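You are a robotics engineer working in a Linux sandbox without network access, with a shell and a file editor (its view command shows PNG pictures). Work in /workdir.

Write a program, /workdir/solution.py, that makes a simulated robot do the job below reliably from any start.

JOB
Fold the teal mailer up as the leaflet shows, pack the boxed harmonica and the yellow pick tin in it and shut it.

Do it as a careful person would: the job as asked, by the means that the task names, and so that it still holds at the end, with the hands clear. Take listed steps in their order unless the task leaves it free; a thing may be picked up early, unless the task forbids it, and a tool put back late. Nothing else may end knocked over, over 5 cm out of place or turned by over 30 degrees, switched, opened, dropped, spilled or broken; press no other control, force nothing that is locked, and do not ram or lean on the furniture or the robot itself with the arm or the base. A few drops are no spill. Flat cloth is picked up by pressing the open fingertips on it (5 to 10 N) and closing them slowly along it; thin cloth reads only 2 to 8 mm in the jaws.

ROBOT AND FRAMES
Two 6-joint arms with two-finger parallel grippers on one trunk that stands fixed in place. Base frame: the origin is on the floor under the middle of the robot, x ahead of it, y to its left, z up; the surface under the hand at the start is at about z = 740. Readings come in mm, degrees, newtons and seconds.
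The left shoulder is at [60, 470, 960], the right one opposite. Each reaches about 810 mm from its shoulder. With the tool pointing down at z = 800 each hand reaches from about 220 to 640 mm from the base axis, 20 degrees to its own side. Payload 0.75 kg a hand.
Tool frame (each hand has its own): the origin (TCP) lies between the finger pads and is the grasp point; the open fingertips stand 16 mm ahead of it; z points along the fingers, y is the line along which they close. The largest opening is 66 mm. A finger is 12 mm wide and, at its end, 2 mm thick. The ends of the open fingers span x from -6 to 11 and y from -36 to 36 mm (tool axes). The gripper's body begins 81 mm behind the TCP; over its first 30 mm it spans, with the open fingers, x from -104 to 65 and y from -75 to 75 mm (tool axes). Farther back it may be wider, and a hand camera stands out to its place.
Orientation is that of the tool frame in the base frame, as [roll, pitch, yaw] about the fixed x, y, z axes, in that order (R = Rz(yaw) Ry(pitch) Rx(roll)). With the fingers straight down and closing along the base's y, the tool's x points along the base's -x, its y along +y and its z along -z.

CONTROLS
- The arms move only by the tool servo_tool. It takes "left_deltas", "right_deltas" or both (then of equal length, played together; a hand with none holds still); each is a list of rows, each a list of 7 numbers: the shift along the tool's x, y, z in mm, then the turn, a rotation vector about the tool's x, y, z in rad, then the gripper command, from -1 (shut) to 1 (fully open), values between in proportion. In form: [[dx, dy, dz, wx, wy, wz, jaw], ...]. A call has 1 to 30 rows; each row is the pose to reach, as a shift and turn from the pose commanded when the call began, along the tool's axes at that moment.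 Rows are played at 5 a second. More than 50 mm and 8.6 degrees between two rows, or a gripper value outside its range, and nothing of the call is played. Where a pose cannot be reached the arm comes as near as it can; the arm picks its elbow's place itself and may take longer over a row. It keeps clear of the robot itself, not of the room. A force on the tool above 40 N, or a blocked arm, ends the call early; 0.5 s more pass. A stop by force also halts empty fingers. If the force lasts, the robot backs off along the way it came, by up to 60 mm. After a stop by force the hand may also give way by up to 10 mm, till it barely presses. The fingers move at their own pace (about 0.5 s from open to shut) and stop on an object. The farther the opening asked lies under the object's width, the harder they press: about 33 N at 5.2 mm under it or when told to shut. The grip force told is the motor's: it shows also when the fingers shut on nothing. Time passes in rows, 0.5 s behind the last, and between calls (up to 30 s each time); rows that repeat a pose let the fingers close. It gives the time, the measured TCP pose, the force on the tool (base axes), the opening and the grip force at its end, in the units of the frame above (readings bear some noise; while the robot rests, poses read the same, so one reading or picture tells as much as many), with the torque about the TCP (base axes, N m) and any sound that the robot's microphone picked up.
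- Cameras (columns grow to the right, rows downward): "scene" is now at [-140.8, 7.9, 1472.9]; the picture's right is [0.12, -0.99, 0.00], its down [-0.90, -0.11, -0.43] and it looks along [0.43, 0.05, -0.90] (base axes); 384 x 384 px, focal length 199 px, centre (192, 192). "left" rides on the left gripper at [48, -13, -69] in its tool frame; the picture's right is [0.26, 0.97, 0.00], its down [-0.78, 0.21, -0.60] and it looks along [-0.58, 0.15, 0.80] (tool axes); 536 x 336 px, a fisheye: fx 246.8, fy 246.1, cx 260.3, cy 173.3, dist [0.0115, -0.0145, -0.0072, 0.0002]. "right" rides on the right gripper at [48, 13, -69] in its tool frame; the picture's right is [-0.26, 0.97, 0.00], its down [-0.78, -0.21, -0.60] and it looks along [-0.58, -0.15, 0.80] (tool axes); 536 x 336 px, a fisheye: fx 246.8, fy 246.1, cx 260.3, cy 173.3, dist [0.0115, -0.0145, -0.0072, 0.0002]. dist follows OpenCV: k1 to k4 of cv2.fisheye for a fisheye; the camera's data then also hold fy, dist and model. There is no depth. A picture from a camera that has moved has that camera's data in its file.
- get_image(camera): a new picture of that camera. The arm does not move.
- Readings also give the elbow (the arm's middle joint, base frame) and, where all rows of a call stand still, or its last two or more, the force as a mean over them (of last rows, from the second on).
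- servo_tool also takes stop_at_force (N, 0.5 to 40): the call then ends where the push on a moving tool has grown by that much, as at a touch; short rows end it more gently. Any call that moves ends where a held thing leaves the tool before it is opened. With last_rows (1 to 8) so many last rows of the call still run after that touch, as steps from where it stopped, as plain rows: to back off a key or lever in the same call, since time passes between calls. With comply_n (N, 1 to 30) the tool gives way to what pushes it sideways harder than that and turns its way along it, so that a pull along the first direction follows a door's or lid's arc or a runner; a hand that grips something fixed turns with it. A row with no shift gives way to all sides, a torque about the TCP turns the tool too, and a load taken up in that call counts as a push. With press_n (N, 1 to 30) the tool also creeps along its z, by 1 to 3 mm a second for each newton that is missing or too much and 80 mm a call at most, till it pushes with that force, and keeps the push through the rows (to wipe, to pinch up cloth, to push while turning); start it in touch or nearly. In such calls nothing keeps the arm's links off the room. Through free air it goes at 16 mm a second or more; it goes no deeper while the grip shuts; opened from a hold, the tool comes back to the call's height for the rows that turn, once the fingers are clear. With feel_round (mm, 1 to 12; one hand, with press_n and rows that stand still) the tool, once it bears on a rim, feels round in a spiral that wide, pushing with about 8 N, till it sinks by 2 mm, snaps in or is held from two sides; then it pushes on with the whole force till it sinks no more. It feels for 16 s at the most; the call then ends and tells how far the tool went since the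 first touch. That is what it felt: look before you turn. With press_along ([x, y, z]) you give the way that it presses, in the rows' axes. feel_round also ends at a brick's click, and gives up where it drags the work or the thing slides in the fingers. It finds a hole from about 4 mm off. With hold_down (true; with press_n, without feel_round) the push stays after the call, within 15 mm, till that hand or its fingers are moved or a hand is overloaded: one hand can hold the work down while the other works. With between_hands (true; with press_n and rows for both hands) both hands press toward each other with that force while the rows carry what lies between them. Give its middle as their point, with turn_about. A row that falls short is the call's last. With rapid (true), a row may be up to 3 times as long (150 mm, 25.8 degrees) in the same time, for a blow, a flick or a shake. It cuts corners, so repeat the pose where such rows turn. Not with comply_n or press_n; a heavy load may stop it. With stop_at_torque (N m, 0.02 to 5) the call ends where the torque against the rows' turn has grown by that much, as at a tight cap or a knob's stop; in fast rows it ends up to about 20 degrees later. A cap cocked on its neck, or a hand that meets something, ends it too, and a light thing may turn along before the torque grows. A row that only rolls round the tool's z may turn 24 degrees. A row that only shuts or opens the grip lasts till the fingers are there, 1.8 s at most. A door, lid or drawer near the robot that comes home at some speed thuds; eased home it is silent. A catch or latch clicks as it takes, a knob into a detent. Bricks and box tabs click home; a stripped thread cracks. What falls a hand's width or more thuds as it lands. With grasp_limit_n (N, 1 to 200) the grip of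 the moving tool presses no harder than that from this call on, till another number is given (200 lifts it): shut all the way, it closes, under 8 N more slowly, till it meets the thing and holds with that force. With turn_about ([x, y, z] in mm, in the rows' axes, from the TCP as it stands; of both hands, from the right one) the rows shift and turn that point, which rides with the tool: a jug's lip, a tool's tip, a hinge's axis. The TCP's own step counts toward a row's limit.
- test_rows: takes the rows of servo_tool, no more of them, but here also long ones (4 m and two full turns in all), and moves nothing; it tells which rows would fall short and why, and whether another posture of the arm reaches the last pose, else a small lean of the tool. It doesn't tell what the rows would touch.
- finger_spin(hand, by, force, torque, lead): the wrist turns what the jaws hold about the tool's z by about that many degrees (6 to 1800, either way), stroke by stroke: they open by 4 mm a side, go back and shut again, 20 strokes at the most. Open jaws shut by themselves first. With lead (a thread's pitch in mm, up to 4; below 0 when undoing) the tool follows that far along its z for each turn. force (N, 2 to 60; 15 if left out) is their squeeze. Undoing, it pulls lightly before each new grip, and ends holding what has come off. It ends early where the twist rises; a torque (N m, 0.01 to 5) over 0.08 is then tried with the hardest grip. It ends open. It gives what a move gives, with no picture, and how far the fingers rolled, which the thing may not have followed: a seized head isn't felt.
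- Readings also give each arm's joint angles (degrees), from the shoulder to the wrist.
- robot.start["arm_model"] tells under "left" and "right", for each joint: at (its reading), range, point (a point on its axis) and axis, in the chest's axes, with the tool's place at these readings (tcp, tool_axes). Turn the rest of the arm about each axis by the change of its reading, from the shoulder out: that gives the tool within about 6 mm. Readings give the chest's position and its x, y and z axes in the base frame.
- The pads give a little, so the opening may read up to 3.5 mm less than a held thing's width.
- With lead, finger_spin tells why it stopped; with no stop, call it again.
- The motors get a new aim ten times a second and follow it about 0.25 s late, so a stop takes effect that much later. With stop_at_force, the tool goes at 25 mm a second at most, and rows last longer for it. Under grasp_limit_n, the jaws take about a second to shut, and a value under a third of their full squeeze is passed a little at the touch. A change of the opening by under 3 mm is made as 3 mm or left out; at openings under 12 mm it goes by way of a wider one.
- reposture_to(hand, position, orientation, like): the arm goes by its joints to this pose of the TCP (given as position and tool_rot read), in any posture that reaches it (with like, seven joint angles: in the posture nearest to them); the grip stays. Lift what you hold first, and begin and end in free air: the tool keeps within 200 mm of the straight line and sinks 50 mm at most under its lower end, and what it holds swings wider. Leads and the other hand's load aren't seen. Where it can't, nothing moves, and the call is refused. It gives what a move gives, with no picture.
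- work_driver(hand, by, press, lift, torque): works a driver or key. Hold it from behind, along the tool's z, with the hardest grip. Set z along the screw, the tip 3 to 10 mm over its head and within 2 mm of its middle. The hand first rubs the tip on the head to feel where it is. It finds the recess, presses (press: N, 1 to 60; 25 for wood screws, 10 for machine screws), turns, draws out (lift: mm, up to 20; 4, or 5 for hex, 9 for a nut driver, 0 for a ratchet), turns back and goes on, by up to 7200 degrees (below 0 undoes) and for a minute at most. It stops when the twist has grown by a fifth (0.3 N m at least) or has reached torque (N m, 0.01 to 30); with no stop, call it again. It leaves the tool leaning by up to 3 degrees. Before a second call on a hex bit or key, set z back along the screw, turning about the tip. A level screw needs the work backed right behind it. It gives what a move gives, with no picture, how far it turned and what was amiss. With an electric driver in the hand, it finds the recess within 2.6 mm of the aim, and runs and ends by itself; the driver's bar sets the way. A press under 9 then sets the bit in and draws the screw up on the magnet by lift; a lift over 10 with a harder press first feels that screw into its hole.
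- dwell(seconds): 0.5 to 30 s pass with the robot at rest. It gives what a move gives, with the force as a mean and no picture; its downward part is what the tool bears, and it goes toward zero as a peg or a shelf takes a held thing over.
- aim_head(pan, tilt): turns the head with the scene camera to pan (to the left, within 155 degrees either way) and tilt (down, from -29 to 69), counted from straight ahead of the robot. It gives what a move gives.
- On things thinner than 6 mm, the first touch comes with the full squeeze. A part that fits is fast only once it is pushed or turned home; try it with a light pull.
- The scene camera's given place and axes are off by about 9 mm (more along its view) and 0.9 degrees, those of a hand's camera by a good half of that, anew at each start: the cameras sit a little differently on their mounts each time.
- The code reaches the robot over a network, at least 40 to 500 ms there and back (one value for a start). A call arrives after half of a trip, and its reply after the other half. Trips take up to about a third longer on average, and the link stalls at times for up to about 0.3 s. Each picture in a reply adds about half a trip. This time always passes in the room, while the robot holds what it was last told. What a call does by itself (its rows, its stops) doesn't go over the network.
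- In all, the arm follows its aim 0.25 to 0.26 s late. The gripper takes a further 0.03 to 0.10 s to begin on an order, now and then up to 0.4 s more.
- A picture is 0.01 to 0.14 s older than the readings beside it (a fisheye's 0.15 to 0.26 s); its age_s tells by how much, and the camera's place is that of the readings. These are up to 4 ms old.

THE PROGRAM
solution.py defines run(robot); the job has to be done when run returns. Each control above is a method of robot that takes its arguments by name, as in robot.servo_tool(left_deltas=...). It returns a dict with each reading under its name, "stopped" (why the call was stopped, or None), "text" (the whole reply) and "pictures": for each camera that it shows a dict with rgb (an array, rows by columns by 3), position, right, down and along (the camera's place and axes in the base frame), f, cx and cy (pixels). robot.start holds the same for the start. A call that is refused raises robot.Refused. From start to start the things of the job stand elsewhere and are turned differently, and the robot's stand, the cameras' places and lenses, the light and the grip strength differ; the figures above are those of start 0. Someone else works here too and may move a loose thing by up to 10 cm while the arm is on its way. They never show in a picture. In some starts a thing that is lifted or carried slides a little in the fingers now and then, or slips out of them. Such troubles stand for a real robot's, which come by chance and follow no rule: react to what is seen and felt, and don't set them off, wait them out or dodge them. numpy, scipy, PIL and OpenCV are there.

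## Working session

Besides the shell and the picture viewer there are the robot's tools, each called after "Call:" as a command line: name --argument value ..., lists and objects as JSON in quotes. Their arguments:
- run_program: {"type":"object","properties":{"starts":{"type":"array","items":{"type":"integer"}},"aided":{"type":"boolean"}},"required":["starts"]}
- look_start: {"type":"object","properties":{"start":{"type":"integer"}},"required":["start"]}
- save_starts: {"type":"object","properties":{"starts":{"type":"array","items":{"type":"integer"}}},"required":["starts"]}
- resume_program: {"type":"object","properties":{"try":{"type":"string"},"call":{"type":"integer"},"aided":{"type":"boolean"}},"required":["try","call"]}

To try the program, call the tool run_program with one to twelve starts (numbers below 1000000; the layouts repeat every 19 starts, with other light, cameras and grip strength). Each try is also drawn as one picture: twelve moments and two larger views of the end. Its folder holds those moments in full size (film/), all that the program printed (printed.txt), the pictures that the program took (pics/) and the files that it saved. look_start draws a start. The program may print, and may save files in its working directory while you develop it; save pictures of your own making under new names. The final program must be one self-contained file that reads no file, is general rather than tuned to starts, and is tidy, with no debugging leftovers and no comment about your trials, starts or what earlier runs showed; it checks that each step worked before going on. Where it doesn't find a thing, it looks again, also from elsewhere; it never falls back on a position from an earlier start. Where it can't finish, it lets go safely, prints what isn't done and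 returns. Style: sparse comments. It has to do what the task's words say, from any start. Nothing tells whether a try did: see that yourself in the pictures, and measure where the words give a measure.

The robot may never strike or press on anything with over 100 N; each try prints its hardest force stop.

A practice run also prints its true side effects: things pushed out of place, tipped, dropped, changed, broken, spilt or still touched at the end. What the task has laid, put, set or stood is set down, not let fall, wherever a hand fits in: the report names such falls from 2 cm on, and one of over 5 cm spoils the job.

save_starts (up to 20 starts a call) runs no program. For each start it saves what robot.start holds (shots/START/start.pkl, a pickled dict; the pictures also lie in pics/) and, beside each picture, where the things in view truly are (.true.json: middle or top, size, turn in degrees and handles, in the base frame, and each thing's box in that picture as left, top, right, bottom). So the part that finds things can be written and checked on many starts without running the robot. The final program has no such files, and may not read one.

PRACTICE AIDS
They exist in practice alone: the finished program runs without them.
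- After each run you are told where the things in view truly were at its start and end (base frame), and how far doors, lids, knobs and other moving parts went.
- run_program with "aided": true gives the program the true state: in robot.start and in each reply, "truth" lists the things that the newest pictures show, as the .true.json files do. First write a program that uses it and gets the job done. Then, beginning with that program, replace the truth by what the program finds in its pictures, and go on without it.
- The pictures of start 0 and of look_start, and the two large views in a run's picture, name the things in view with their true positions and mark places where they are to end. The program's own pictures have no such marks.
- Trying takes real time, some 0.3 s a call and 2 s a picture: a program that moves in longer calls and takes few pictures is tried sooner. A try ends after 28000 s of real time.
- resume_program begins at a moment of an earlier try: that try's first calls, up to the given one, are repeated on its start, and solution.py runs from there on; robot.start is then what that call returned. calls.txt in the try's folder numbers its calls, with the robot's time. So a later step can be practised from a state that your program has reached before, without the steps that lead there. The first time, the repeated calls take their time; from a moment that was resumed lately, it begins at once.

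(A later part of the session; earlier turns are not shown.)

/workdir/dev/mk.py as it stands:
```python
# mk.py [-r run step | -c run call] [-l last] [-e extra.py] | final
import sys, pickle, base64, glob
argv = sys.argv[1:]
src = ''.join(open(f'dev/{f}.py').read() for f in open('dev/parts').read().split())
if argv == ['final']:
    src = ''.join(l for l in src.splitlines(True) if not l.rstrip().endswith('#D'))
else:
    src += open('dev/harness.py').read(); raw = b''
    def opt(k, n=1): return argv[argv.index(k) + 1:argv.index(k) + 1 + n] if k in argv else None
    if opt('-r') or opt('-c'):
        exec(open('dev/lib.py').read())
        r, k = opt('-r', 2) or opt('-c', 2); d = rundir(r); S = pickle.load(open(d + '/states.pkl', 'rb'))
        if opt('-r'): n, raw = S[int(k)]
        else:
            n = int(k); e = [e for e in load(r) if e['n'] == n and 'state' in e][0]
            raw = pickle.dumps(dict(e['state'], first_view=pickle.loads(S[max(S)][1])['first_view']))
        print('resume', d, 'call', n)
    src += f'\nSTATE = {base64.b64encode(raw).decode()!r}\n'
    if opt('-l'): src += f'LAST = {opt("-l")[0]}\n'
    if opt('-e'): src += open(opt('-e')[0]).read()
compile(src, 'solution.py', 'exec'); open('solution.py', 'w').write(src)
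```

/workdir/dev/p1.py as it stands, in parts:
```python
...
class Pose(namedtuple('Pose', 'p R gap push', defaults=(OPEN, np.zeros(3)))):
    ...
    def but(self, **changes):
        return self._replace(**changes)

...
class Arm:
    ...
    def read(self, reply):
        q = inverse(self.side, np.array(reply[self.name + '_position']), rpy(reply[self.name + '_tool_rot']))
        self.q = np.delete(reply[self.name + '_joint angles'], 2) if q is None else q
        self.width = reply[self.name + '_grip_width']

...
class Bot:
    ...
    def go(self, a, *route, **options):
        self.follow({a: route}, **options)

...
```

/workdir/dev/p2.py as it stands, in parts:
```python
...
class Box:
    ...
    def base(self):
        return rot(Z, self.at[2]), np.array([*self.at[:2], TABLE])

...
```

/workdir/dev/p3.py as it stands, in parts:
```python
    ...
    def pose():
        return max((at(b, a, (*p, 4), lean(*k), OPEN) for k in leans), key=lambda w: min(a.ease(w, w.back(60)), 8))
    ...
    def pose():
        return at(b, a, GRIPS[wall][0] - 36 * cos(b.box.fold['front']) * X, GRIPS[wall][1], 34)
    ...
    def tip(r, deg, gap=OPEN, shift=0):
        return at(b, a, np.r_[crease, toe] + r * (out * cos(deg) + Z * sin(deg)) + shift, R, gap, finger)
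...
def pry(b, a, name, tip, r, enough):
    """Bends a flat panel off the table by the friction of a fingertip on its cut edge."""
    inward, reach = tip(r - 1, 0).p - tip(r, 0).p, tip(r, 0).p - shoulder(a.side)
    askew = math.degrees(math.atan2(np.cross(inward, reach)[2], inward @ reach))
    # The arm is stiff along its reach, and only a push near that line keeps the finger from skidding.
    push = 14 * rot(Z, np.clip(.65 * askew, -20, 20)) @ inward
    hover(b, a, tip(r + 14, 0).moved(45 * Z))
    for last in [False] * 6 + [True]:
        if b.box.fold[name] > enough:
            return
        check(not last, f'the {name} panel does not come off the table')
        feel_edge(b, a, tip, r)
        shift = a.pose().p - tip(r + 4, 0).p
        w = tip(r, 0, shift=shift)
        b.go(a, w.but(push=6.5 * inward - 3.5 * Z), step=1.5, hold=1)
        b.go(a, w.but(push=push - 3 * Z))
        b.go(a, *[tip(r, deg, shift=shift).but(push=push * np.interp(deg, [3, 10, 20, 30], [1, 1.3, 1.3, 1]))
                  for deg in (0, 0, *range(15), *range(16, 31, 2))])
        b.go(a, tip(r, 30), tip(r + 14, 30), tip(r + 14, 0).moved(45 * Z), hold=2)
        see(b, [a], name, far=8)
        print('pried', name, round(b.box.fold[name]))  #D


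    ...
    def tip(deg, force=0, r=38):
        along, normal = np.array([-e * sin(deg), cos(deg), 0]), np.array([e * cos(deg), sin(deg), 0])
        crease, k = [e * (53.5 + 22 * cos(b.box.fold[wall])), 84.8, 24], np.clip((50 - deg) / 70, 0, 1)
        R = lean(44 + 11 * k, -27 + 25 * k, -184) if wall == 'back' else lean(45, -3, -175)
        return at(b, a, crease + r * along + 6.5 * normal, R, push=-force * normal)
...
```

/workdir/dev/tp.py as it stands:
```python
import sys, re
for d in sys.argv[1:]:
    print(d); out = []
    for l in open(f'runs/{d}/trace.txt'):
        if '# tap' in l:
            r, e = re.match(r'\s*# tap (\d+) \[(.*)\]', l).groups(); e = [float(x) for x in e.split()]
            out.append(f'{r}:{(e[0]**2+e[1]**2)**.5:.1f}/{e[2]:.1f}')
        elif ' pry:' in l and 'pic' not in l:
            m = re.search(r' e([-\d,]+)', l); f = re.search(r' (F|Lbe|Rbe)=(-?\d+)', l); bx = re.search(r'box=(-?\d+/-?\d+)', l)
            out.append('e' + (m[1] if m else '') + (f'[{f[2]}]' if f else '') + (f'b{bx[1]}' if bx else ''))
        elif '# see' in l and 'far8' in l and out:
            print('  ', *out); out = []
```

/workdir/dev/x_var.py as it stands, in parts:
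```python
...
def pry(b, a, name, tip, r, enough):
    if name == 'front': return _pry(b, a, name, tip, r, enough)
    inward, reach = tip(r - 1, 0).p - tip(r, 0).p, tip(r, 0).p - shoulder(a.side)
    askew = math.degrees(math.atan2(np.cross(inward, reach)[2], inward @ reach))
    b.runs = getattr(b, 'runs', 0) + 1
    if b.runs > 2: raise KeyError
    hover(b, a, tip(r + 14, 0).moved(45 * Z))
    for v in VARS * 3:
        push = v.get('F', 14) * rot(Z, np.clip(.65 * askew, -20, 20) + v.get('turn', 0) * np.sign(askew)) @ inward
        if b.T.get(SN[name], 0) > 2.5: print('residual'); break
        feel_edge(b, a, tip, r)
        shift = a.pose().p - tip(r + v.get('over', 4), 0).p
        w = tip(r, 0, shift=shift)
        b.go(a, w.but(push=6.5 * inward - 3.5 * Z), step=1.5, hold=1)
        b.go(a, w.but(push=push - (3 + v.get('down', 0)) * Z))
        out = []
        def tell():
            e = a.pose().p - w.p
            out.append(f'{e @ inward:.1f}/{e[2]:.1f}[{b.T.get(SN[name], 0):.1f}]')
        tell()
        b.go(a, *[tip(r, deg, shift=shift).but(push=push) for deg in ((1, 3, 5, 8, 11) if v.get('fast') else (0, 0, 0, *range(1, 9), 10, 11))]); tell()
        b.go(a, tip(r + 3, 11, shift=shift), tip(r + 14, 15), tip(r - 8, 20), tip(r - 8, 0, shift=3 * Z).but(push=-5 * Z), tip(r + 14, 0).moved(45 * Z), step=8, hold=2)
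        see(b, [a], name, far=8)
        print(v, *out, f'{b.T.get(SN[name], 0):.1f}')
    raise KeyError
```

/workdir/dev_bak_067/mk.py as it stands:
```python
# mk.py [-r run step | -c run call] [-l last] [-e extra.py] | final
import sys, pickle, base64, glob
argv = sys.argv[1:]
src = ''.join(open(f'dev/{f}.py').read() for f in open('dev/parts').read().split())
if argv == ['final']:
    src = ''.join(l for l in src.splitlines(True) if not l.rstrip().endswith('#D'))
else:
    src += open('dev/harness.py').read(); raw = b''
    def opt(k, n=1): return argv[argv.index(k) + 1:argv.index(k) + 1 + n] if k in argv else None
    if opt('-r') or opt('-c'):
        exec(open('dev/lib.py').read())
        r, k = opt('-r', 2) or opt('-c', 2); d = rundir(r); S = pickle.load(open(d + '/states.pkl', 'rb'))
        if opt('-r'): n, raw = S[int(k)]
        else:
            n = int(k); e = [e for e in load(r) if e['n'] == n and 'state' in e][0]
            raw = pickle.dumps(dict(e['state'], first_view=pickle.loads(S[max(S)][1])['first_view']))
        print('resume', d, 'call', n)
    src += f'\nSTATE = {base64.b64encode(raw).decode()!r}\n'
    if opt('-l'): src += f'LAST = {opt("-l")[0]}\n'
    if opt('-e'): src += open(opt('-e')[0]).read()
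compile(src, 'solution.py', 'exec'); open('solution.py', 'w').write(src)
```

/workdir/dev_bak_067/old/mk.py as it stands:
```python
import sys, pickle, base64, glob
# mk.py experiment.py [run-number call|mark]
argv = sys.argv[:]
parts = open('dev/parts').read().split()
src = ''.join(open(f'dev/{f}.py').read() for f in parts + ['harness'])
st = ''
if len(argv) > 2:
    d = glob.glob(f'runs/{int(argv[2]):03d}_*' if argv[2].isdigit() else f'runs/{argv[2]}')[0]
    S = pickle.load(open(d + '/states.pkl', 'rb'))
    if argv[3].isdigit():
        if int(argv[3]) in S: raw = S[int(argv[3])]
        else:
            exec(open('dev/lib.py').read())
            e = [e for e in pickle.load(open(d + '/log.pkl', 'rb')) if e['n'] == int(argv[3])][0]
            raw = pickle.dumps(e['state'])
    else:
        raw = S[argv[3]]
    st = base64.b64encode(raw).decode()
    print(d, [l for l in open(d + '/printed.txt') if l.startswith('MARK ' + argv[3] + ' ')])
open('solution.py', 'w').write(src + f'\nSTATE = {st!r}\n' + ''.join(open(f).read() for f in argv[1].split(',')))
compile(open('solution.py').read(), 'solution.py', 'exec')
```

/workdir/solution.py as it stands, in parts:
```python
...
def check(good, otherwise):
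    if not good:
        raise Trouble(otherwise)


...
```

Call:
run_program --starts '[45,21,29,33,28,39]' --aided true

```text
start 45: the program ran to its end; ended at 297 s after 125 calls; force stops 0; side effects: none; picture: runs/075_start45/film.png
truly, at the start (base frame, mm): teal mailer middle [336.0, -39.0, 741.0], turned -121.0 degrees; boxed harmonica middle [434.0, 366.0, 750.0], turned 48.0 degrees; teal mailer inside top [340.0, -41.0, 743.0], turned -121.0 degrees; yellow pick tin middle [335.0, -280.0, 748.0], turned -90.0 degrees; teal mailer left front ear middle [322.0, 96.0, 741.0], turned to -0.0 degrees (shut 90.0, open 0.0); teal mailer right back ear middle [351.0, -175.0, 741.0], turned to 0.0 degrees (shut 90.0, open 0.0); teal mailer right outer wall middle [275.0, -141.0, 741.0], turned to -0.0 degrees (shut 90.0, open 0.0); teal mailer right wall top middle [257.0, -170.0, 741.0], turned to 0.0 degrees (shut 90.0, open 0.0); teal mailer left outer wall middle [398.0, 63.0, 741.0], turned to -0.0 degrees (shut 90.0, open 0.0); teal mailer left wall top middle [415.0, 92.0, 741.0], turned to 0.0 degrees (shut 90.0, open 0.0); teal mailer left inner wall middle [433.0, 120.0, 741.0], turned to 0.0 degrees (shut 90.0, open 0.0); teal mailer back wall middle [408.0, -83.0, 741.0], turned to -0.0 degrees (shut 90.0, open 0.0); teal mailer right inner wall middle [240.0, -198.0, 741.0], turned to 0.0 degrees (shut 90.0, open 0.0); teal mailer right lid wing middle [428.0, -210.0, 741.0], turned to 0.0 degrees (shut 90.0, open 0.0); teal mailer right front ear middle [210.0, -89.0, 741.0], turned to -0.0 degrees (shut 90.0, open 0.0); teal mailer front wall middle [265.0, 4.0, 741.0], turned to 0.0 degrees (shut 90.0, open 0.0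)
truly, at the end (base frame, mm): teal mailer middle [389.0, 37.0, 741.0], turned -93.0 degrees; boxed harmonica middle [434.0, 366.0, 750.0], turned 48.0 degrees; teal mailer inside top [393.0, 37.0, 743.0], turned -93.0 degrees; yellow pick tin middle [335.0, -280.0, 748.0], turned -90.0 degrees; teal mailer left lid wing middle [459.0, 133.0, 854.0], turned to 0.0 degrees (shut 90.0, open 0.0); teal mailer left front ear middle [332.0, 148.0, 770.0], turned to -16.7 degrees (shut 90.0, open 0.0); teal mailer left inner wall middle [398.0, 223.0, 742.0], turned to -0.1 degrees (shut 90.0, open 0.0); teal mailer left wall top middle [397.0, 190.0, 742.0], turned to -0.1 degrees (shut 90.0, open 0.0); teal mailer left outer wall middle [395.0, 156.0, 742.0], turned to 0.1 degrees (shut 90.0, open 0.0); teal mailer right lid wing middle [449.0, -65.0, 854.0], turned to 0.0 degrees (shut 90.0, open 0.0); teal mailer left back ear middle [455.0, 142.0, 770.0], turned to -9.2 degrees (shut 90.0, open 0.0); teal mailer right inner wall middle [379.0, -149.0, 743.0], turned to 0.1 degrees (shut 90.0, open 0.0); teal mailer tuck flap middle [462.0, 33.0, 932.0], turned to 0.0 degrees (shut 90.0, open 0.0); teal mailer right wall top middle [381.0, -115.0, 742.0], turned to 0.2 degrees (shut 90.0, open 0.0); teal mailer lid middle [454.0, 34.0, 854.0], turned to -0.1 degrees (shut 90.0, open 0.0); teal mailer right front ear middle [321.0, -67.0, 770.0], turned to -16.7 degrees (shut 90.0, open 0.0)
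truly, parts that move: teal mailer left front ear turns from 90 (shut) to 0 (open) degrees: -0 at the start, -36.3 to -0 on the way, -16.7 at the end; teal mailer right back ear turns from 90 (shut) to 0 (open) degrees: 0 at the start, -31.1 to 50.3 on the way, 2.7 at the end; teal mailer right outer wall turns from 90 (shut) to 0 (open) degrees: -0 at the start, -0 to 2.7 on the way, 0.5 at the end; teal mailer right wall top turns from 90 (shut) to 0 (open) degrees: 0 at the start, 0 to 0.2 on the way, 0.2 at the end; teal mailer left outer wall turns from 90 (shut) to 0 (open) degrees: -0 at the start, -0 to 0.1 on the way, 0.1 at the end; teal mailer left wall top turns from 90 (shut) to 0 (open) degrees: 0 at the start, -0.1 to 0 on the way, -0.1 at the end; teal mailer left inner wall turns from 90 (shut) to 0 (open) degrees: 0 at the start, -0.1 to 0 on the way, -0.1 at the end; teal mailer back wall turns from 90 (shut) to 0 (open) degrees: -0 at the start, -0 to 146 on the way, 84.1 at the end
pried front 7
pried right back ear 17
END

start 21: the program ran to its end; ended at 341 s after 157 calls; force stops 0; side effects: none; picture: runs/075_start21/film.png
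truly, at the start (base frame, mm): teal mailer middle [242.0, -18.0, 741.0], turned -93.0 degrees; boxed harmonica middle [350.0, 326.0, 750.0], turned 125.0 degrees; teal mailer inside top [246.0, -18.0, 743.0], turned -93.0 degrees; yellow pick tin middle [285.0, -280.0, 748.0], turned -90.0 degrees; teal mailer left back ear middle [330.0, 86.0, 741.0], turned to 0.0 degrees (shut 90.0, open 0.0); teal mailer left inner wall middle [251.0, 168.0, 741.0], turned to 0.0 degrees (shut 90.0, open 0.0); teal mailer left wall top middle [250.0, 134.0, 741.0], turned to 0.0 degrees (shut 90.0, open 0.0); teal mailer left lid wing middle [413.0, 72.0, 741.0], turned to 0.0 degrees (shut 90.0, open 0.0); teal mailer left outer wall middle [248.0, 101.0, 741.0], turned to -0.0 degrees (shut 90.0, open 0.0); teal mailer right outer wall middle [236.0, -137.0, 741.0], turned to -0.0 degrees (shut 90.0, open 0.0); teal mailer right back ear middle [319.0, -131.0, 741.0], turned to 0.0 degrees (shut 90.0, open 0.0); teal mailer right wall top middle [234.0, -171.0, 741.0], turned to 0.0 degrees (shut 90.0, open 0.0); teal mailer back wall middle [326.0, -23.0, 741.0], turned to -0.0 degrees (shut 90.0, open 0.0); teal mailer right inner wall middle [232.0, -204.0, 741.0], turned to 0.0 degrees (shut 90.0, open 0.0); teal mailer right front ear middle [154.0, -122.0, 741.0], turned to -0.0 degrees (shut 90.0, open 0.0); teal mailer right lid wing middle [403.0, -126.0, 741.0], turned to 0.0 degrees (shut 90.0, open 0.0)
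truly, at the end (base frame, mm): teal mailer middle [394.0, 40.0, 741.0], turned -98.0 degrees; boxed harmonica middle [350.0, 326.0, 750.0], turned 125.0 degrees; teal mailer inside top [398.0, 39.0, 743.0], turned -98.0 degrees; yellow pick tin middle [285.0, -280.0, 748.0], turned -90.0 degrees; teal mailer left lid wing middle [473.0, 129.0, 854.0], turned to 0.0 degrees (shut 90.0, open 0.0); teal mailer left front ear middle [349.0, 155.0, 770.0], turned to -15.1 degrees (shut 90.0, open 0.0); teal mailer left inner wall middle [421.0, 224.0, 742.0], turned to -0.0 degrees (shut 90.0, open 0.0); teal mailer left wall top middle [417.0, 191.0, 742.0], turned to 0.0 degrees (shut 90.0, open 0.0); teal mailer right lid wing middle [444.0, -68.0, 854.0], turned to 0.0 degrees (shut 90.0, open 0.0); teal mailer right inner wall middle [368.0, -144.0, 743.0], turned to 0.0 degrees (shut 90.0, open 0.0); teal mailer left outer wall middle [412.0, 158.0, 742.0], turned to 0.1 degrees (shut 90.0, open 0.0); teal mailer left back ear middle [470.0, 138.0, 770.0], turned to -9.6 degrees (shut 90.0, open 0.0); teal mailer tuck flap middle [466.0, 30.0, 932.0], turned to 0.0 degrees (shut 90.0, open 0.0); teal mailer right wall top middle [372.0, -111.0, 742.0], turned to 1.2 degrees (shut 90.0, open 0.0); orange t-shirt middle [506.0, -435.0, 776.0], its own corners (two of the hem, then the upper outer ends) [[510.0, -514.0, 745.0], [502.0, -442.0, 745.0], [604.0, -386.0, 745.0], [429.0, -490.0, 745.0]], the middle of its top edge [528.0, -351.0, 749.0], 20% lying open; teal mailer right front ear middle [318.0, -58.0, 770.0], turned to -15.1 degrees (shut 90.0, open 0.0)
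truly, parts that move: teal mailer left back ear turns from 90 (shut) to 0 (open) degrees: 0 at the start, -23.4 to 0.1 on the way, -9.6 at the end; teal mailer left inner wall turns from 90 (shut) to 0 (open) degrees: 0 at the start, 0 to 0 on the way, -0 at the end; teal mailer left wall top turns from 90 (shut) to 0 (open) degrees: 0 at the start, 0 to 0 on the way, 0 at the end; teal mailer left lid wing turns from 90 (shut) to 0 (open) degrees: 0 at the start, 0 to 0 on the way, 0 at the end; teal mailer left outer wall turns from 90 (shut) to 0 (open) degrees: -0 at the start, -0 to 0.1 on the way, 0.1 at the end; teal mailer right outer wall turns from 90 (shut) to 0 (open) degrees: -0 at the start, -0 to 2.8 on the way, 0.5 at the end; teal mailer right back ear turns from 90 (shut) to 0 (open) degrees: 0 at the start, -32.6 to 50.6 on the way, 2.3 at the end; teal mailer right wall top turns from 90 (shut) to 0 (open) degrees: 0 at the start, 0 to 1.6 on the way, 1.2 at the end
pried front 6
pried right back ear 1
pried right back ear 1
pried right back ear 16
END

start 29: the program ran to its end; ended at 471 s after 194 calls; force stops 0; side effects: none; picture: runs/075_start29/film.png
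truly, at the start (base frame, mm): teal mailer middle [326.0, 68.0, 741.0], turned -118.0 degrees; boxed harmonica middle [436.0, 355.0, 750.0], turned -21.0 degrees; teal mailer inside top [330.0, 66.0, 743.0], turned -118.0 degrees; yellow pick tin middle [335.0, -280.0, 748.0], turned -90.0 degrees; teal mailer right wall top middle [254.0, -67.0, 741.0], turned to 0.0 degrees (shut 90.0, open 0.0); teal mailer right outer wall middle [270.0, -37.0, 741.0], turned to -0.0 degrees (shut 90.0, open 0.0); teal mailer right inner wall middle [238.0, -96.0, 741.0], turned to 0.0 degrees (shut 90.0, open 0.0); teal mailer right back ear middle [347.0, -67.0, 741.0], turned to 0.0 degrees (shut 90.0, open 0.0); teal mailer left inner wall middle [414.0, 231.0, 741.0], turned to 0.0 degrees (shut 90.0, open 0.0); teal mailer right front ear middle [202.0, 11.0, 741.0], turned to -0.0 degrees (shut 90.0, open 0.0); teal mailer left wall top middle [398.0, 202.0, 741.0], turned to 0.0 degrees (shut 90.0, open 0.0); teal mailer left outer wall middle [382.0, 172.0, 741.0], turned to -0.0 degrees (shut 90.0, open 0.0); teal mailer right lid wing middle [426.0, -99.0, 741.0], turned to 0.0 degrees (shut 90.0, open 0.0); teal mailer back wall middle [400.0, 28.0, 741.0], turned to -0.0 degrees (shut 90.0, open 0.0); teal mailer left front ear middle [305.0, 202.0, 741.0], turned to -0.0 degrees (shut 90.0, open 0.0); teal mailer left back ear middle [450.0, 124.0, 741.0], turned to 0.0 degrees (shut 90.0, open 0.0)
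truly, at the end (base frame, mm): teal mailer middle [386.0, 37.0, 741.0], turned -92.0 degrees; boxed harmonica middle [436.0, 355.0, 750.0], turned -21.0 degrees; teal mailer inside top [390.0, 37.0, 743.0], turned -92.0 degrees; yellow pick tin middle [335.0, -280.0, 748.0], turned -90.0 degrees; teal mailer left lid wing middle [454.0, 134.0, 854.0], turned to 0.1 degrees (shut 90.0, open 0.0); teal mailer left front ear middle [329.0, 148.0, 770.0], turned to -13.7 degrees (shut 90.0, open 0.0); teal mailer left inner wall middle [393.0, 223.0, 742.0], turned to -0.2 degrees (shut 90.0, open 0.0); teal mailer left wall top middle [392.0, 190.0, 742.0], turned to -0.2 degrees (shut 90.0, open 0.0); teal mailer right lid wing middle [446.0, -64.0, 854.0], turned to 0.0 degrees (shut 90.0, open 0.0); teal mailer left outer wall middle [391.0, 156.0, 742.0], turned to 0.2 degrees (shut 90.0, open 0.0); teal mailer right inner wall middle [379.0, -148.0, 743.0], turned to 0.3 degrees (shut 90.0, open 0.0); teal mailer left back ear middle [450.0, 143.0, 770.0], turned to -9.4 degrees (shut 90.0, open 0.0); teal mailer tuck flap middle [457.0, 35.0, 932.0], turned to 0.0 degrees (shut 90.0, open 0.0); teal mailer right wall top middle [380.0, -115.0, 742.0], turned to 1.1 degrees (shut 90.0, open 0.0); teal mailer right front ear middle [321.0, -68.0, 770.0], turned to -13.8 degrees (shut 90.0, open 0.0); teal mailer lid middle [450.0, 35.0, 854.0], turned to 0.3 degrees (shut 90.0, open 0.0)
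truly, parts that move: teal mailer right wall top turns from 90 (shut) to 0 (open) degrees: 0 at the start, 0 to 1.5 on the way, 1.1 at the end; teal mailer right outer wall turns from 90 (shut) to 0 (open) degrees: -0 at the start, -0 to 2.8 on the way, 0.5 at the end; teal mailer right inner wall turns from 90 (shut) to 0 (open) degrees: 0 at the start, 0 to 0.3 on the way, 0.3 at the end; teal mailer right back ear turns from 90 (shut) to 0 (open) degrees: 0 at the start, -31 to 55.8 on the way, 4.2 at the end; teal mailer left inner wall turns from 90 (shut) to 0 (open) degrees: 0 at the start, -0.2 to 0 on the way, -0.2 at the end; teal mailer right front ear turns from 90 (shut) to 0 (open) degrees: -0 at the start, -29.6 to -0 on the way, -13.8 at the end; teal mailer left wall top turns from 90 (shut) to 0 (open) degrees: 0 at the start, -0.2 to 0 on the way, -0.2 at the end; teal mailer left outer wall turns from 90 (shut) to 0 (open) degrees: -0 at the start, -0 to 0.3 on the way, 0.2 at the end
pried front 6
pried front 13
pried right back ear 21
END

start 33: the program ran to its end; ended at 411 s after 176 calls; force stops 0; side effects: none; picture: runs/075_start33/film.png
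truly, at the start (base frame, mm): teal mailer middle [242.0, -2.0, 741.0], turned -90.0 degrees; boxed harmonica middle [359.0, 405.0, 750.0], turned -111.0 degrees; teal mailer inside top [246.0, -2.0, 743.0], turned -90.0 degrees; yellow pick tin middle [285.0, -280.0, 748.0], turned -90.0 degrees; teal mailer right back ear middle [325.0, -110.0, 741.0], turned to 0.0 degrees (shut 90.0, open 0.0); teal mailer left back ear middle [325.0, 107.0, 741.0], turned to 0.0 degrees (shut 90.0, open 0.0); teal mailer right outer wall middle [243.0, -121.0, 741.0], turned to -0.0 degrees (shut 90.0, open 0.0); teal mailer right wall top middle [243.0, -154.0, 741.0], turned to 0.0 degrees (shut 90.0, open 0.0); teal mailer left lid wing middle [409.0, 98.0, 741.0], turned to 0.0 degrees (shut 90.0, open 0.0); teal mailer right lid wing middle [409.0, -101.0, 741.0], turned to 0.0 degrees (shut 90.0, open 0.0); teal mailer right inner wall middle [243.0, -188.0, 741.0], turned to 0.0 degrees (shut 90.0, open 0.0); teal mailer left inner wall middle [242.0, 185.0, 741.0], turned to 0.0 degrees (shut 90.0, open 0.0); teal mailer left wall top middle [242.0, 151.0, 741.0], turned to 0.0 degrees (shut 90.0, open 0.0); teal mailer back wall middle [327.0, -1.0, 741.0], turned to -0.0 degrees (shut 90.0, open 0.0); teal mailer left outer wall middle [242.0, 117.0, 741.0], turned to -0.0 degrees (shut 90.0, open 0.0); teal mailer lid middle [409.0, -1.0, 741.0], turned to -0.0 degrees (shut 90.0, open 0.0)
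truly, at the end (base frame, mm): teal mailer middle [395.0, -6.0, 741.0], turned -82.0 degrees; boxed harmonica middle [359.0, 405.0, 750.0], turned -111.0 degrees; teal mailer inside top [399.0, -5.0, 743.0], turned -82.0 degrees; yellow pick tin middle [285.0, -280.0, 748.0], turned -90.0 degrees; teal mailer left lid wing middle [445.0, 102.0, 854.0], turned to 0.0 degrees (shut 90.0, open 0.0); teal mailer left inner wall middle [369.0, 179.0, 743.0], turned to 0.0 degrees (shut 90.0, open 0.0); teal mailer right front ear middle [350.0, -121.0, 770.0], turned to -12.8 degrees (shut 90.0, open 0.0); teal mailer right lid wing middle [473.0, -95.0, 854.0], turned to 0.0 degrees (shut 90.0, open 0.0); teal mailer right inner wall middle [422.0, -190.0, 742.0], turned to -0.0 degrees (shut 90.0, open 0.0); teal mailer left wall top middle [374.0, 146.0, 742.0], turned to 1.2 degrees (shut 90.0, open 0.0); teal mailer right wall top middle [417.0, -157.0, 742.0], turned to -0.0 degrees (shut 90.0, open 0.0); teal mailer left front ear middle [320.0, 93.0, 770.0], turned to -12.8 degrees (shut 90.0, open 0.0); teal mailer left back ear middle [436.0, 110.0, 770.0], turned to 0.0 degrees (shut 90.0, open 0.0); teal mailer left outer wall middle [379.0, 112.0, 742.0], turned to 0.4 degrees (shut 90.0, open 0.0); teal mailer right outer wall middle [412.0, -123.0, 742.0], turned to 0.0 degrees (shut 90.0, open 0.0); orange t-shirt middle [506.0, -435.0, 776.0], its own corners (two of the hem, then the upper outer ends) [[510.0, -514.0, 745.0], [502.0, -442.0, 745.0], [604.0, -386.0, 745.0], [429.0, -490.0, 745.0]], the middle of its top edge [528.0, -351.0, 749.0], 20% lying open
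truly, parts that move: teal mailer right back ear turns from 90 (shut) to 0 (open) degrees: 0 at the start, -23.8 to 0.1 on the way, -9.9 at the end; teal mailer left back ear turns from 90 (shut) to 0 (open) degrees: 0 at the start, -32.8 to 51.9 on the way, 0 at the end; teal mailer right outer wall turns from 90 (shut) to 0 (open) degrees: -0 at the start, -0 to 0.1 on the way, 0 at the end; teal mailer right wall top turns from 90 (shut) to 0 (open) degrees: 0 at the start, 0 to 0 on the way, -0 at the end; teal mailer left lid wing turns from 90 (shut) to 0 (open) degrees: 0 at the start, 0 to 0 on the way, 0 at the end; teal mailer right lid wing turns from 90 (shut) to 0 (open) degrees: 0 at the start, 0 to 0 on the way, 0 at the end; teal mailer right inner wall turns from 90 (shut) to 0 (open) degrees: 0 at the start, 0 to 0 on the way, -0 at the end; teal mailer left inner wall turns from 90 (shut) to 0 (open) degrees: 0 at the start, 0 to 0 on the way, 0 at the end
pried front -1
pried front 13
pried left back ear 1
pried left back ear 23
END

start 28: the program ran to its end; ended at 366 s after 160 calls; force stops 0; side effects: none; picture: runs/075_start28/film.png
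truly, at the start (base frame, mm): teal mailer middle [288.0, 6.0, 741.0], turned -70.0 degrees; boxed harmonica middle [407.0, 394.0, 750.0], turned -16.0 degrees; teal mailer inside top [292.0, 8.0, 743.0], turned -70.0 degrees; yellow pick tin middle [335.0, -280.0, 748.0], turned -90.0 degrees; teal mailer right outer wall middle [329.0, -105.0, 741.0], turned to -0.0 degrees (shut 90.0, open 0.0); teal mailer right wall top middle [341.0, -137.0, 741.0], turned to 0.0 degrees (shut 90.0, open 0.0); teal mailer right back ear middle [403.0, -67.0, 741.0], turned to 0.0 degrees (shut 90.0, open 0.0); teal mailer left lid wing middle [411.0, 157.0, 741.0], turned to 0.0 degrees (shut 90.0, open 0.0); teal mailer right inner wall middle [352.0, -168.0, 741.0], turned to 0.0 degrees (shut 90.0, open 0.0); teal mailer left back ear middle [329.0, 137.0, 741.0], turned to 0.0 degrees (shut 90.0, open 0.0); teal mailer right front ear middle [248.0, -124.0, 741.0], turned to -0.0 degrees (shut 90.0, open 0.0); teal mailer back wall middle [367.0, 35.0, 741.0], turned to -0.0 degrees (shut 90.0, open 0.0); teal mailer front wall middle [210.0, -22.0, 741.0], turned to 0.0 degrees (shut 90.0, open 0.0); teal mailer right lid wing middle [479.0, -30.0, 741.0], turned to 0.0 degrees (shut 90.0, open 0.0); teal mailer lid middle [445.0, 64.0, 741.0], turned to -0.0 degrees (shut 90.0, open 0.0); teal mailer left wall top middle [236.0, 150.0, 741.0], turned to 0.0 degrees (shut 90.0, open 0.0)
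truly, at the end (base frame, mm): teal mailer middle [403.0, -8.0, 741.0], turned -81.0 degrees; boxed harmonica middle [407.0, 394.0, 750.0], turned -16.0 degrees; teal mailer inside top [407.0, -8.0, 743.0], turned -81.0 degrees; yellow pick tin middle [335.0, -280.0, 748.0], turned -90.0 degrees; teal mailer left lid wing middle [451.0, 100.0, 854.0], turned to 0.0 degrees (shut 90.0, open 0.0); teal mailer left inner wall middle [373.0, 176.0, 743.0], turned to 0.0 degrees (shut 90.0, open 0.0); teal mailer right front ear middle [360.0, -124.0, 770.0], turned to -11.6 degrees (shut 90.0, open 0.0); teal mailer right lid wing middle [483.0, -96.0, 854.0], turned to 0.0 degrees (shut 90.0, open 0.0); teal mailer left wall top middle [378.0, 143.0, 742.0], turned to 1.0 degrees (shut 90.0, open 0.0); teal mailer right inner wall middle [432.0, -192.0, 742.0], turned to 0.0 degrees (shut 90.0, open 0.0); teal mailer left front ear middle [325.0, 89.0, 770.0], turned to -11.6 degrees (shut 90.0, open 0.0); teal mailer right wall top middle [427.0, -159.0, 742.0], turned to 0.1 degrees (shut 90.0, open 0.0); teal mailer left back ear middle [441.0, 108.0, 770.0], turned to 0.7 degrees (shut 90.0, open 0.0); teal mailer left outer wall middle [384.0, 109.0, 742.0], turned to 0.6 degrees (shut 90.0, open 0.0); teal mailer right outer wall middle [421.0, -126.0, 742.0], turned to 0.0 degrees (shut 90.0, open 0.0); teal mailer tuck flap middle [475.0, 3.0, 932.0], turned to 0.0 degrees (shut 90.0, open 0.0)
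truly, parts that move: teal mailer right outer wall turns from 90 (shut) to 0 (open) degrees: -0 at the start, -0 to 0.1 on the way, 0 at the end; teal mailer right wall top turns from 90 (shut) to 0 (open) degrees: 0 at the start, 0 to 0.1 on the way, 0.1 at the end; teal mailer right back ear turns from 90 (shut) to 0 (open) degrees: 0 at the start, -21.2 to 0.1 on the way, -8.2 at the end; teal mailer left lid wing turns from 90 (shut) to 0 (open) degrees: 0 at the start, 0 to 0 on the way, 0 at the end; teal mailer right inner wall turns from 90 (shut) to 0 (open) degrees: 0 at the start, 0 to 0 on the way, 0 at the end; teal mailer left back ear turns from 90 (shut) to 0 (open) degrees: 0 at the start, -30 to 50 on the way, 0.7 at the end; teal mailer right front ear turns from 90 (shut) to 0 (open) degrees: -0 at the start, -26.3 to -0 on the way, -11.6 at the end; teal mailer back wall turns from 90 (shut) to 0 (open) degrees: -0 at the start, -0 to 145.5 on the way, 84 at the end
pried front 11
pried left back ear 18
END

start 39: the program ran to its end; ended at 368 s after 178 calls; force stops 0; side effects: none; picture: runs/075_start39/film.png
truly, at the start (base frame, mm): teal mailer middle [297.0, -37.0, 741.0], turned -82.0 degrees; boxed harmonica middle [413.0, 382.0, 750.0], turned 81.0 degrees; teal mailer inside top [301.0, -36.0, 743.0], turned -82.0 degrees; yellow pick tin middle [335.0, -280.0, 748.0], turned -90.0 degrees; teal mailer left inner wall middle [271.0, 148.0, 741.0], turned to 0.0 degrees (shut 90.0, open 0.0); teal mailer left wall top middle [276.0, 115.0, 741.0], turned to 0.0 degrees (shut 90.0, open 0.0); teal mailer left back ear middle [364.0, 82.0, 741.0], turned to 0.0 degrees (shut 90.0, open 0.0); teal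 mailer left outer wall middle [280.0, 81.0, 741.0], turned to -0.0 degrees (shut 90.0, open 0.0); teal mailer left lid wing middle [448.0, 86.0, 741.0], turned to 0.0 degrees (shut 90.0, open 0.0); teal mailer right front ear middle [231.0, -156.0, 741.0], turned to -0.0 degrees (shut 90.0, open 0.0); teal mailer right outer wall middle [314.0, -154.0, 741.0], turned to -0.0 degrees (shut 90.0, open 0.0); teal mailer left front ear middle [200.0, 59.0, 741.0], turned to -0.0 degrees (shut 90.0, open 0.0); teal mailer front wall middle [215.0, -49.0, 741.0], turned to 0.0 degrees (shut 90.0, open 0.0); teal mailer right wall top middle [319.0, -188.0, 741.0], turned to 0.0 degrees (shut 90.0, open 0.0); teal mailer back wall middle [381.0, -25.0, 741.0], turned to -0.0 degrees (shut 90.0, open 0.0); teal mailer right inner wall middle [324.0, -221.0, 741.0], turned to 0.0 degrees (shut 90.0, open 0.0)
truly, at the end (base frame, mm): teal mailer middle [399.0, -10.0, 741.0], turned -82.0 degrees; boxed harmonica middle [413.0, 382.0, 750.0], turned 81.0 degrees; teal mailer inside top [403.0, -10.0, 743.0], turned -82.0 degrees; yellow pick tin middle [335.0, -280.0, 748.0], turned -90.0 degrees; teal mailer left lid wing middle [448.0, 97.0, 854.0], turned to 0.0 degrees (shut 90.0, open 0.0); teal mailer left inner wall middle [373.0, 174.0, 743.0], turned to 0.1 degrees (shut 90.0, open 0.0); teal mailer right front ear middle [353.0, -126.0, 770.0], turned to -15.3 degrees (shut 90.0, open 0.0); teal mailer right lid wing middle [476.0, -100.0, 854.0], turned to 0.0 degrees (shut 90.0, open 0.0); teal mailer right inner wall middle [425.0, -195.0, 742.0], turned to -0.0 degrees (shut 90.0, open 0.0); teal mailer left wall top middle [378.0, 141.0, 742.0], turned to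 1.2 degrees (shut 90.0, open 0.0); teal mailer right wall top middle [420.0, -162.0, 742.0], turned to 0.0 degrees (shut 90.0, open 0.0); teal mailer left front ear middle [323.0, 88.0, 770.0], turned to -15.3 degrees (shut 90.0, open 0.0); teal mailer left back ear middle [439.0, 105.0, 771.0], turned to 1.7 degrees (shut 90.0, open 0.0); teal mailer right outer wall middle [415.0, -128.0, 742.0], turned to 0.0 degrees (shut 90.0, open 0.0); teal mailer left outer wall middle [382.0, 107.0, 742.0], turned to 0.5 degrees (shut 90.0, open 0.0); teal mailer right back ear middle [474.0, -109.0, 770.0], turned to -10.0 degrees (shut 90.0, open 0.0)
truly, parts that move: teal mailer left inner wall turns from 90 (shut) to 0 (open) degrees: 0 at the start, 0 to 0.1 on the way, 0.1 at the end; teal mailer left wall top turns from 90 (shut) to 0 (open) degrees: 0 at the start, 0 to 1.6 on the way, 1.2 at the end; teal mailer left back ear turns from 90 (shut) to 0 (open) degrees: 0 at the start, -32.4 to 51.1 on the way, 1.7 at the end; teal mailer left outer wall turns from 90 (shut) to 0 (open) degrees: -0 at the start, -0 to 2.8 on the way, 0.5 at the end; teal mailer left lid wing turns from 90 (shut) to 0 (open) degrees: 0 at the start, 0 to 0 on the way, 0 at the end; teal mailer right front ear turns from 90 (shut) to 0 (open) degrees: -0 at the start, -33.3 to -0 on the way, -15.3 at the end; teal mailer right outer wall turns from 90 (shut) to 0 (open) degrees: -0 at the start, -0 to 0.2 on the way, 0 at the end; teal mailer left front ear turns from 90 (shut) to 0 (open) degrees: -0 at the start, -33.3 to -0 on the way, -15.3 at the end
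pried front 7
pried left back ear 4
pried left back ear 24
END
```

```bash
cd /workdir && python3 dev/tp.py 075_start45 075_start21 075_start29 075_start33 075_start28 075_start39 | sed -E 's/([0-9]+:[^ ]+ )+([0-9]+:[^ ]+ [0-9]+:[^ ]+ )/\2/'; grep -E '^==' runs/075_start29/trace.txt; grep -E 'see 2' runs/075_start29/trace.txt | cut -c1-110
```

```text
075_start45
   62:0.6/2.2 64:0.2/0.1 e-1,1,0 e4,2,2[1]b350/5 e15,2,12[8]b351/3 e2,1,1
   48:0.6/2.3 50:0.5/0.2 e0,2,1 e0,3,1 e1,11,10[43]b354/2 e0,1,0[18]
075_start21
   62:0.6/2.5 64:0.5/0.1 e-1,2,0 e2,1,2[1]b338/20 e17,2,11[8]b341/17 e2,-1,-1
   46:1.3/2.0 48:1.7/-0.1 e1,4,1 e2,5,0 e5,15,11 e-1,1,0
   48:1.5/2.0 50:0.5/0.0 e3,4,1 e3,4,1 e5,15,12b342/17 e0,2,0
   48:1.0/2.3 50:0.4/0.1 e0,4,0 e1,4,0b342/16 e3,12,10[42]b343/17 e0,1,-1[17]
075_start29
   60:1.4/2.4 62:1.2/-0.0 e-2,4,0 e5,5,1b354/17 e18,3,11[7]b356/14 e0,-1,-2
   56:4.5/-0.6 58:2.8/-0.4 e-3,4,0 e1,4,1b358/12 e6,5,5[38]b360/10 e1,0,0[15]
   52:1.0/2.1 54:1.3/-0.1 e2,-3,0b344/30 e2,1,1b346/33 e3,13,13[48]b349/35 e-1,0,0[22]b349/35
075_start33
   62:4.5/2.1 64:3.8/-0.4 e-5,-6,-1 e3,-4,2[1]b343/-9 e16,-3,14[0]b344/-8 e0,-1,1
   62:0.2/2.5 64:0.7/0.1 e-3,-1,0 e-3,0,0 e6,-1,7[37]b347/-4 e1,-1,1[13]
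   48:0.6/2.0 50:0.3/0.1 e-1,1,0 e0,0,1b349/-3 e6,-16,12b352/-5 e0,-2,0
   48:0.4/1.4 50:0.2/-0.1 e-2,1,0 e0,0,0 e2,-13,16[52]b354/-5 e-1,-2,0[23]
075_start28
   58:1.4/2.4 60:0.8/0.1 e-2,2,-1 e-1,3,-1 e8,1,4[33]b356/-16 e1,-1,-2[11]b356/-17
   50:1.1/2.2 52:0.4/0.1 e0,1,0 e1,0,1b358/-17 e1,-11,11[41]b360/-19 e-1,-1,-2[17]
075_start39
   62:1.2/2.5 64:1.7/-0.0 e-3,-3,0 e3,-2,1b353/-21 e16,-2,11[8]b355/-19 e-1,-1,-2
   48:0.4/2.0 50:0.9/-0.1 e-3,2,0 e-1,-1,1b358/-18 e3,-14,11[3]b360/-19 e-1,-2,0
   48:0.6/1.7 50:0.5/-0.2 e0,-3,0[9] e2,-11,5[21] e3,-12,8[51] e-1,-2,-1[24]
== 0 find the mailer (after call 0)
== 1 raise the front wall (after call 32)
== 2 raise the back wall (after call 131)
   # see 2 far16 177/201-23 328,65,-28 jump 0,0,0 err 2,-3,0
   # see 2 far16 567/569-0 363,31,-45 jump 7,19,5 err 5,-1,-1
   # see 2 far16 171/195-28 360,30,-44 jump -3,-1,0 err 2,-2,0
   # see 2 far16 544/544-0 355,21,-50 jump 15,9,0 err 4,-1,-1
   # see 2 far16 547/548-0 363,12,-52 jump 1,5,0 err 4,0,0 *F=86(87)
   # see 2 far16 146/182-32 359,11,-52 jump -3,-1,0 err 0,-1,0 F=79(87) Rfe=-19(-14)
   # see 2 far48 146/182-32 359,11,-52 jump -3,-1,0 err 0,-1,0 F=79(87) Rfe=-19(-14)
   # see 2 far48 153/184-32 360,11,-52 jump -3,-1,0 err 1,-1,0 *F=68(87) *Lfe=-15(-14) *Rfe=-13(-14)
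   # see 2 far125 154/187-32 359,11,-52 jump -3,-1,0 err 0,-1,0 F=78(87) Rfe=-19(-14)
   # see 2 far125 153/184-31 360,11,-52 jump -3,-1,0 err 1,-1,0 *F=68(87) *Lfe=-15(-14) *Rfe=-13(-14)
   # see 2 far16 539/540-0 348,29,-45 jump 8,1,-1 err 4,-1,0
   # see 2 far16 525/556-11 390,35,-2 jump 5,3,-2 err 4,-2,0 *B=86(85) *Rbe=5(4)
```

```bash
cd /workdir && python3 - <<'EOF'
s = open('dev/p3.py').read()
new = """        b.go(a, *[tip(r, deg, shift=shift).but(push=push) for deg in (0, 0, 0, *range(1, 9), *range(10, 31, 2))])
"""
old = """        b.go(a, *[tip(r, deg, shift=shift).but(push=push * np.interp(deg, [3, 10, 20, 30], [1, 1.3, 1.3, 1]))
                  for deg in (0, 0, *range(15), *range(16, 31, 2))])
"""
assert old in s
open('dev/p3.py', 'w').write(s.replace(old, new))
s = open('dev/x_var.py').read()
import re
s = re.sub(r"VARS = .*", "VARS = [dict(), dict(turn=7), dict(over=2), dict(turn=14), dict(over=6)]", s)
s = s.replace("(0, 0, 0, *range(1, 9), 10, 11)", "(0, 0, 0, *range(1, 9), 10, 12)")
s = s.replace("{e @ inward:.1f}/{e[2]:.1f}[", "{e @ inward:.1f}/{e[2]:.1f}/{e @ b.box.base()[0][:, 0]:.1f}[").replace("> 2.5: print", "> 3: print").replace("b.runs > 2", "b.runs > 1")
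s = s.replace("    b.runs = ", "    print('askew', round(askew))\n    b.runs = ")
open('dev/x_var.py', 'w').write(s)
EOF
python3 dev/mk.py -r 075_start21 2 -l 2 -e dev/x_var.py
```

```text
resume runs/075_start21 call 93
```

Call:
resume_program --try "075_start21" --call 93 --aided true

```text
start 21: the program ran to its end; ended at 344 s after 75 calls; force stops 0; side effects: fan box is still touched; picture: runs/076_start21/film.png
truly, at the start (base frame, mm): teal mailer middle [242.0, -18.0, 741.0], turned -93.0 degrees; boxed harmonica middle [350.0, 326.0, 750.0], turned 125.0 degrees; teal mailer inside top [246.0, -18.0, 743.0], turned -93.0 degrees; yellow pick tin middle [285.0, -280.0, 748.0], turned -90.0 degrees; teal mailer left back ear middle [330.0, 86.0, 741.0], turned to 0.0 degrees (shut 90.0, open 0.0); teal mailer left inner wall middle [251.0, 168.0, 741.0], turned to 0.0 degrees (shut 90.0, open 0.0); teal mailer left wall top middle [250.0, 134.0, 741.0], turned to 0.0 degrees (shut 90.0, open 0.0); teal mailer left lid wing middle [413.0, 72.0, 741.0], turned to 0.0 degrees (shut 90.0, open 0.0); teal mailer left outer wall middle [248.0, 101.0, 741.0], turned to -0.0 degrees (shut 90.0, open 0.0); teal mailer right outer wall middle [236.0, -137.0, 741.0], turned to -0.0 degrees (shut 90.0, open 0.0); teal mailer right back ear middle [319.0, -131.0, 741.0], turned to 0.0 degrees (shut 90.0, open 0.0); teal mailer right wall top middle [234.0, -171.0, 741.0], turned to 0.0 degrees (shut 90.0, open 0.0); teal mailer back wall middle [326.0, -23.0, 741.0], turned to -0.0 degrees (shut 90.0, open 0.0); teal mailer right inner wall middle [232.0, -204.0, 741.0], turned to 0.0 degrees (shut 90.0, open 0.0); teal mailer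 right front ear middle [154.0, -122.0, 741.0], turned to -0.0 degrees (shut 90.0, open 0.0); teal mailer right lid wing middle [403.0, -126.0, 741.0], turned to 0.0 degrees (shut 90.0, open 0.0)
truly, at the end (base frame, mm): teal mailer middle [343.0, 19.0, 741.0], turned -134.0 degrees; boxed harmonica middle [350.0, 326.0, 750.0], turned 125.0 degrees; teal mailer inside top [346.0, 16.0, 743.0], turned -134.0 degrees; yellow pick tin middle [285.0, -280.0, 748.0], turned -90.0 degrees; teal mailer left back ear middle [478.0, 39.0, 742.0], turned to 0.1 degrees (shut 90.0, open 0.0); teal mailer back wall middle [403.0, -40.0, 741.0], turned to 0.0 degrees (shut 90.0, open 0.0); teal mailer right back ear middle [327.0, -116.0, 743.0], turned to 3.2 degrees (shut 90.0, open 0.0); teal mailer left outer wall middle [426.0, 104.0, 742.0], turned to 0.0 degrees (shut 90.0, open 0.0); teal mailer left lid wing middle [532.0, -26.0, 742.0], turned to 0.0 degrees (shut 90.0, open 0.0); teal mailer right lid wing middle [393.0, -168.0, 742.0], turned to 0.0 degrees (shut 90.0, open 0.0); teal mailer lid middle [462.0, -97.0, 741.0], turned to -0.0 degrees (shut 90.0, open 0.0); teal mailer left wall top middle [450.0, 129.0, 742.0], turned to -0.0 degrees (shut 90.0, open 0.0); teal mailer right outer wall middle [260.0, -66.0, 742.0], turned to 0.0 degrees (shut 90.0, open 0.0); teal mailer right wall top middle [237.0, -91.0, 742.0], turned to -0.0 degrees (shut 90.0, open 0.0); teal mailer right inner wall middle [213.0, -114.0, 742.0], turned to -0.0 degrees (shut 90.0, open 0.0); teal mailer front wall middle [303.0, 58.0, 772.0], turned to 86.6 degrees (shut 90.0, open 0.0)
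truly, parts that move: teal mailer left back ear turns from 90 (shut) to 0 (open) degrees: 0 at the start, 0 to 0.1 on the way, 0.1 at the end; teal mailer left inner wall turns from 90 (shut) to 0 (open) degrees: 0 at the start, 0 to 0 on the way, 0 at the end; teal mailer left wall top turns from 90 (shut) to 0 (open) degrees: 0 at the start, 0 to 0 on the way, -0 at the end; teal mailer left lid wing turns from 90 (shut) to 0 (open) degrees: 0 at the start, 0 to 0 on the way, 0 at the end; teal mailer left outer wall turns from 90 (shut) to 0 (open) degrees: -0 at the start, -0 to 0.1 on the way, 0 at the end; teal mailer right outer wall turns from 90 (shut) to 0 (open) degrees: -0 at the start, -0 to 0.1 on the way, 0 at the end; teal mailer right back ear turns from 90 (shut) to 0 (open) degrees: 0 at the start, -0.1 to 19.5 on the way, 3.2 at the end; teal mailer right wall top turns from 90 (shut) to 0 (open) degrees: 0 at the start, 0 to 0 on the way, -0 at the end
askew 7
{} 4.6/0.5/1.3[0.3] 6.5/12.6/2.1[14.4] -0.0
{'turn': 7} 4.7/0.8/1.9[0.6] 12.0/20.4/-1.9[-0.0] -0.0
{'over': 2} 3.3/0.4/1.3[0.3] 5.9/13.7/2.1[16.1] 0.3
{'turn': 14} 4.8/1.0/0.5[0.7] 9.6/18.9/-6.6[1.3] 0.3
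{'over': 6} 6.6/1.6/4.8[2.3] 10.3/16.3/6.7[19.5] 3.2
residual
Traceback (most recent call last):
  File "solution.py", line 1743, in run
    try: main(b)
         ~~~~^^^
  File "solution.py", line 1739, in main
    if not attempt(b, *steps[b.step]): print('GAVE UP', b.step); return
           ~~~~~~~^^^^^^^^^^^^^^^^^^^
  File "solution.py", line 1652, in attempt
    step(b, *arguments)
    ~~~~^^^^^^^^^^^^^^^
  File "solution.py", line 1166, in raise_back
    pry(b, a, ear, tip, 49, 12)
    ~~~^^^^^^^^^^^^^^^^^^^^^^^^
  File "solution.py", line 1778, in pry
    raise KeyError
KeyError
```

```bash
cd /workdir && python3 - <<'EOF'
s = open('dev/p3.py').read()
s = s.replace("    for last in [False] * 6 + [True]:\n", "    for depth in (4, 4, 6, 3, 5, 4, None):\n")
s = s.replace("        check(not last, f'the {name} panel", "        check(depth, f'the {name} panel")
s = s.replace("shift = a.pose().p - tip(r + 4, 0).p", "shift = a.pose().p - tip(r + depth, 0).p")
open('dev/p3.py', 'w').write(s)
EOF
python3 dev/mk.py final && cp solution.py dev/final_v2.py && diff dev/final_v1.py solution.py; python3 -m pyflakes solution.py; awk 'length > 120' solution.py | wc -l; md5sum solution.py
```

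```text
1063a1064,1080
> def feel_edge(b, a, tip, r):
>     """Taps along the table until the fingertip meets the card, and sets it down just short of there."""
>     def tap(r, floor):
>         w = tip(r, 0, shift=floor * Z)
>         b.go(a, tip(r + 5, 0, shift=(floor + 6) * Z), w.moved(5 * Z), w, w.but(push=-3.5 * Z), step=3, hold=1)
>         return a.error()
>     b.reach(a, tip(r + 14, 0).moved(6 * Z))
>     floor = tap(r + 9, 0)[2]
>     for edge in range(r + 5, r - 7, -2):
>         off = tap(edge, floor)
>         if off[2] > 1 or norm(off) > 4:
>             break
>     for back in (2, 3, 4, 5):
>         if tap(edge + back, floor)[2] < .9:
>             break
> 
> 
1071c1088
<     for _ in range(6):
---
>     for depth in (4, 4, 6, 3, 5, 4, None):
1074,1080c1091,1097
<         b.reach(a, tip(r + 7, 0).moved(5 * Z))
<         b.go(a, tip(r + 6, 0).but(push=-3.5 * Z), step=3, hold=1)
<         up = max(a.error()[2] - 1, 0) * Z
<         # The push comes before the move, or the slanted finger digs into the table.
<         b.go(a, *[tip(r + k, 0, shift=up).but(push=6.5 * inward - 3.5 * Z) for k in (6, 6, -3, -3, -3)],
<              tip(r - 2, 0, shift=up).but(push=push - 3 * Z), step=3)
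<         b.go(a, *[tip(r - 2, deg, shift=up).but(push=push) for deg in (0, 0, 0, *range(1, 9), *range(10, 31, 2))])
---
>         check(depth, f'the {name} panel does not come off the table')
>         feel_edge(b, a, tip, r)
>         shift = a.pose().p - tip(r + depth, 0).p
>         w = tip(r, 0, shift=shift)
>         b.go(a, w.but(push=6.5 * inward - 3.5 * Z), step=1.5, hold=1)
>         b.go(a, w.but(push=push - 3 * Z))
>         b.go(a, *[tip(r, deg, shift=shift).but(push=push) for deg in (0, 0, 0, *range(1, 9), *range(10, 31, 2))])
1083d1099
<     raise Trouble(f'the {name} panel does not come off the table')
0
884afa1625445937ebe8aca3adf838ed  solution.py
python3.13: No module named pyflakes
```

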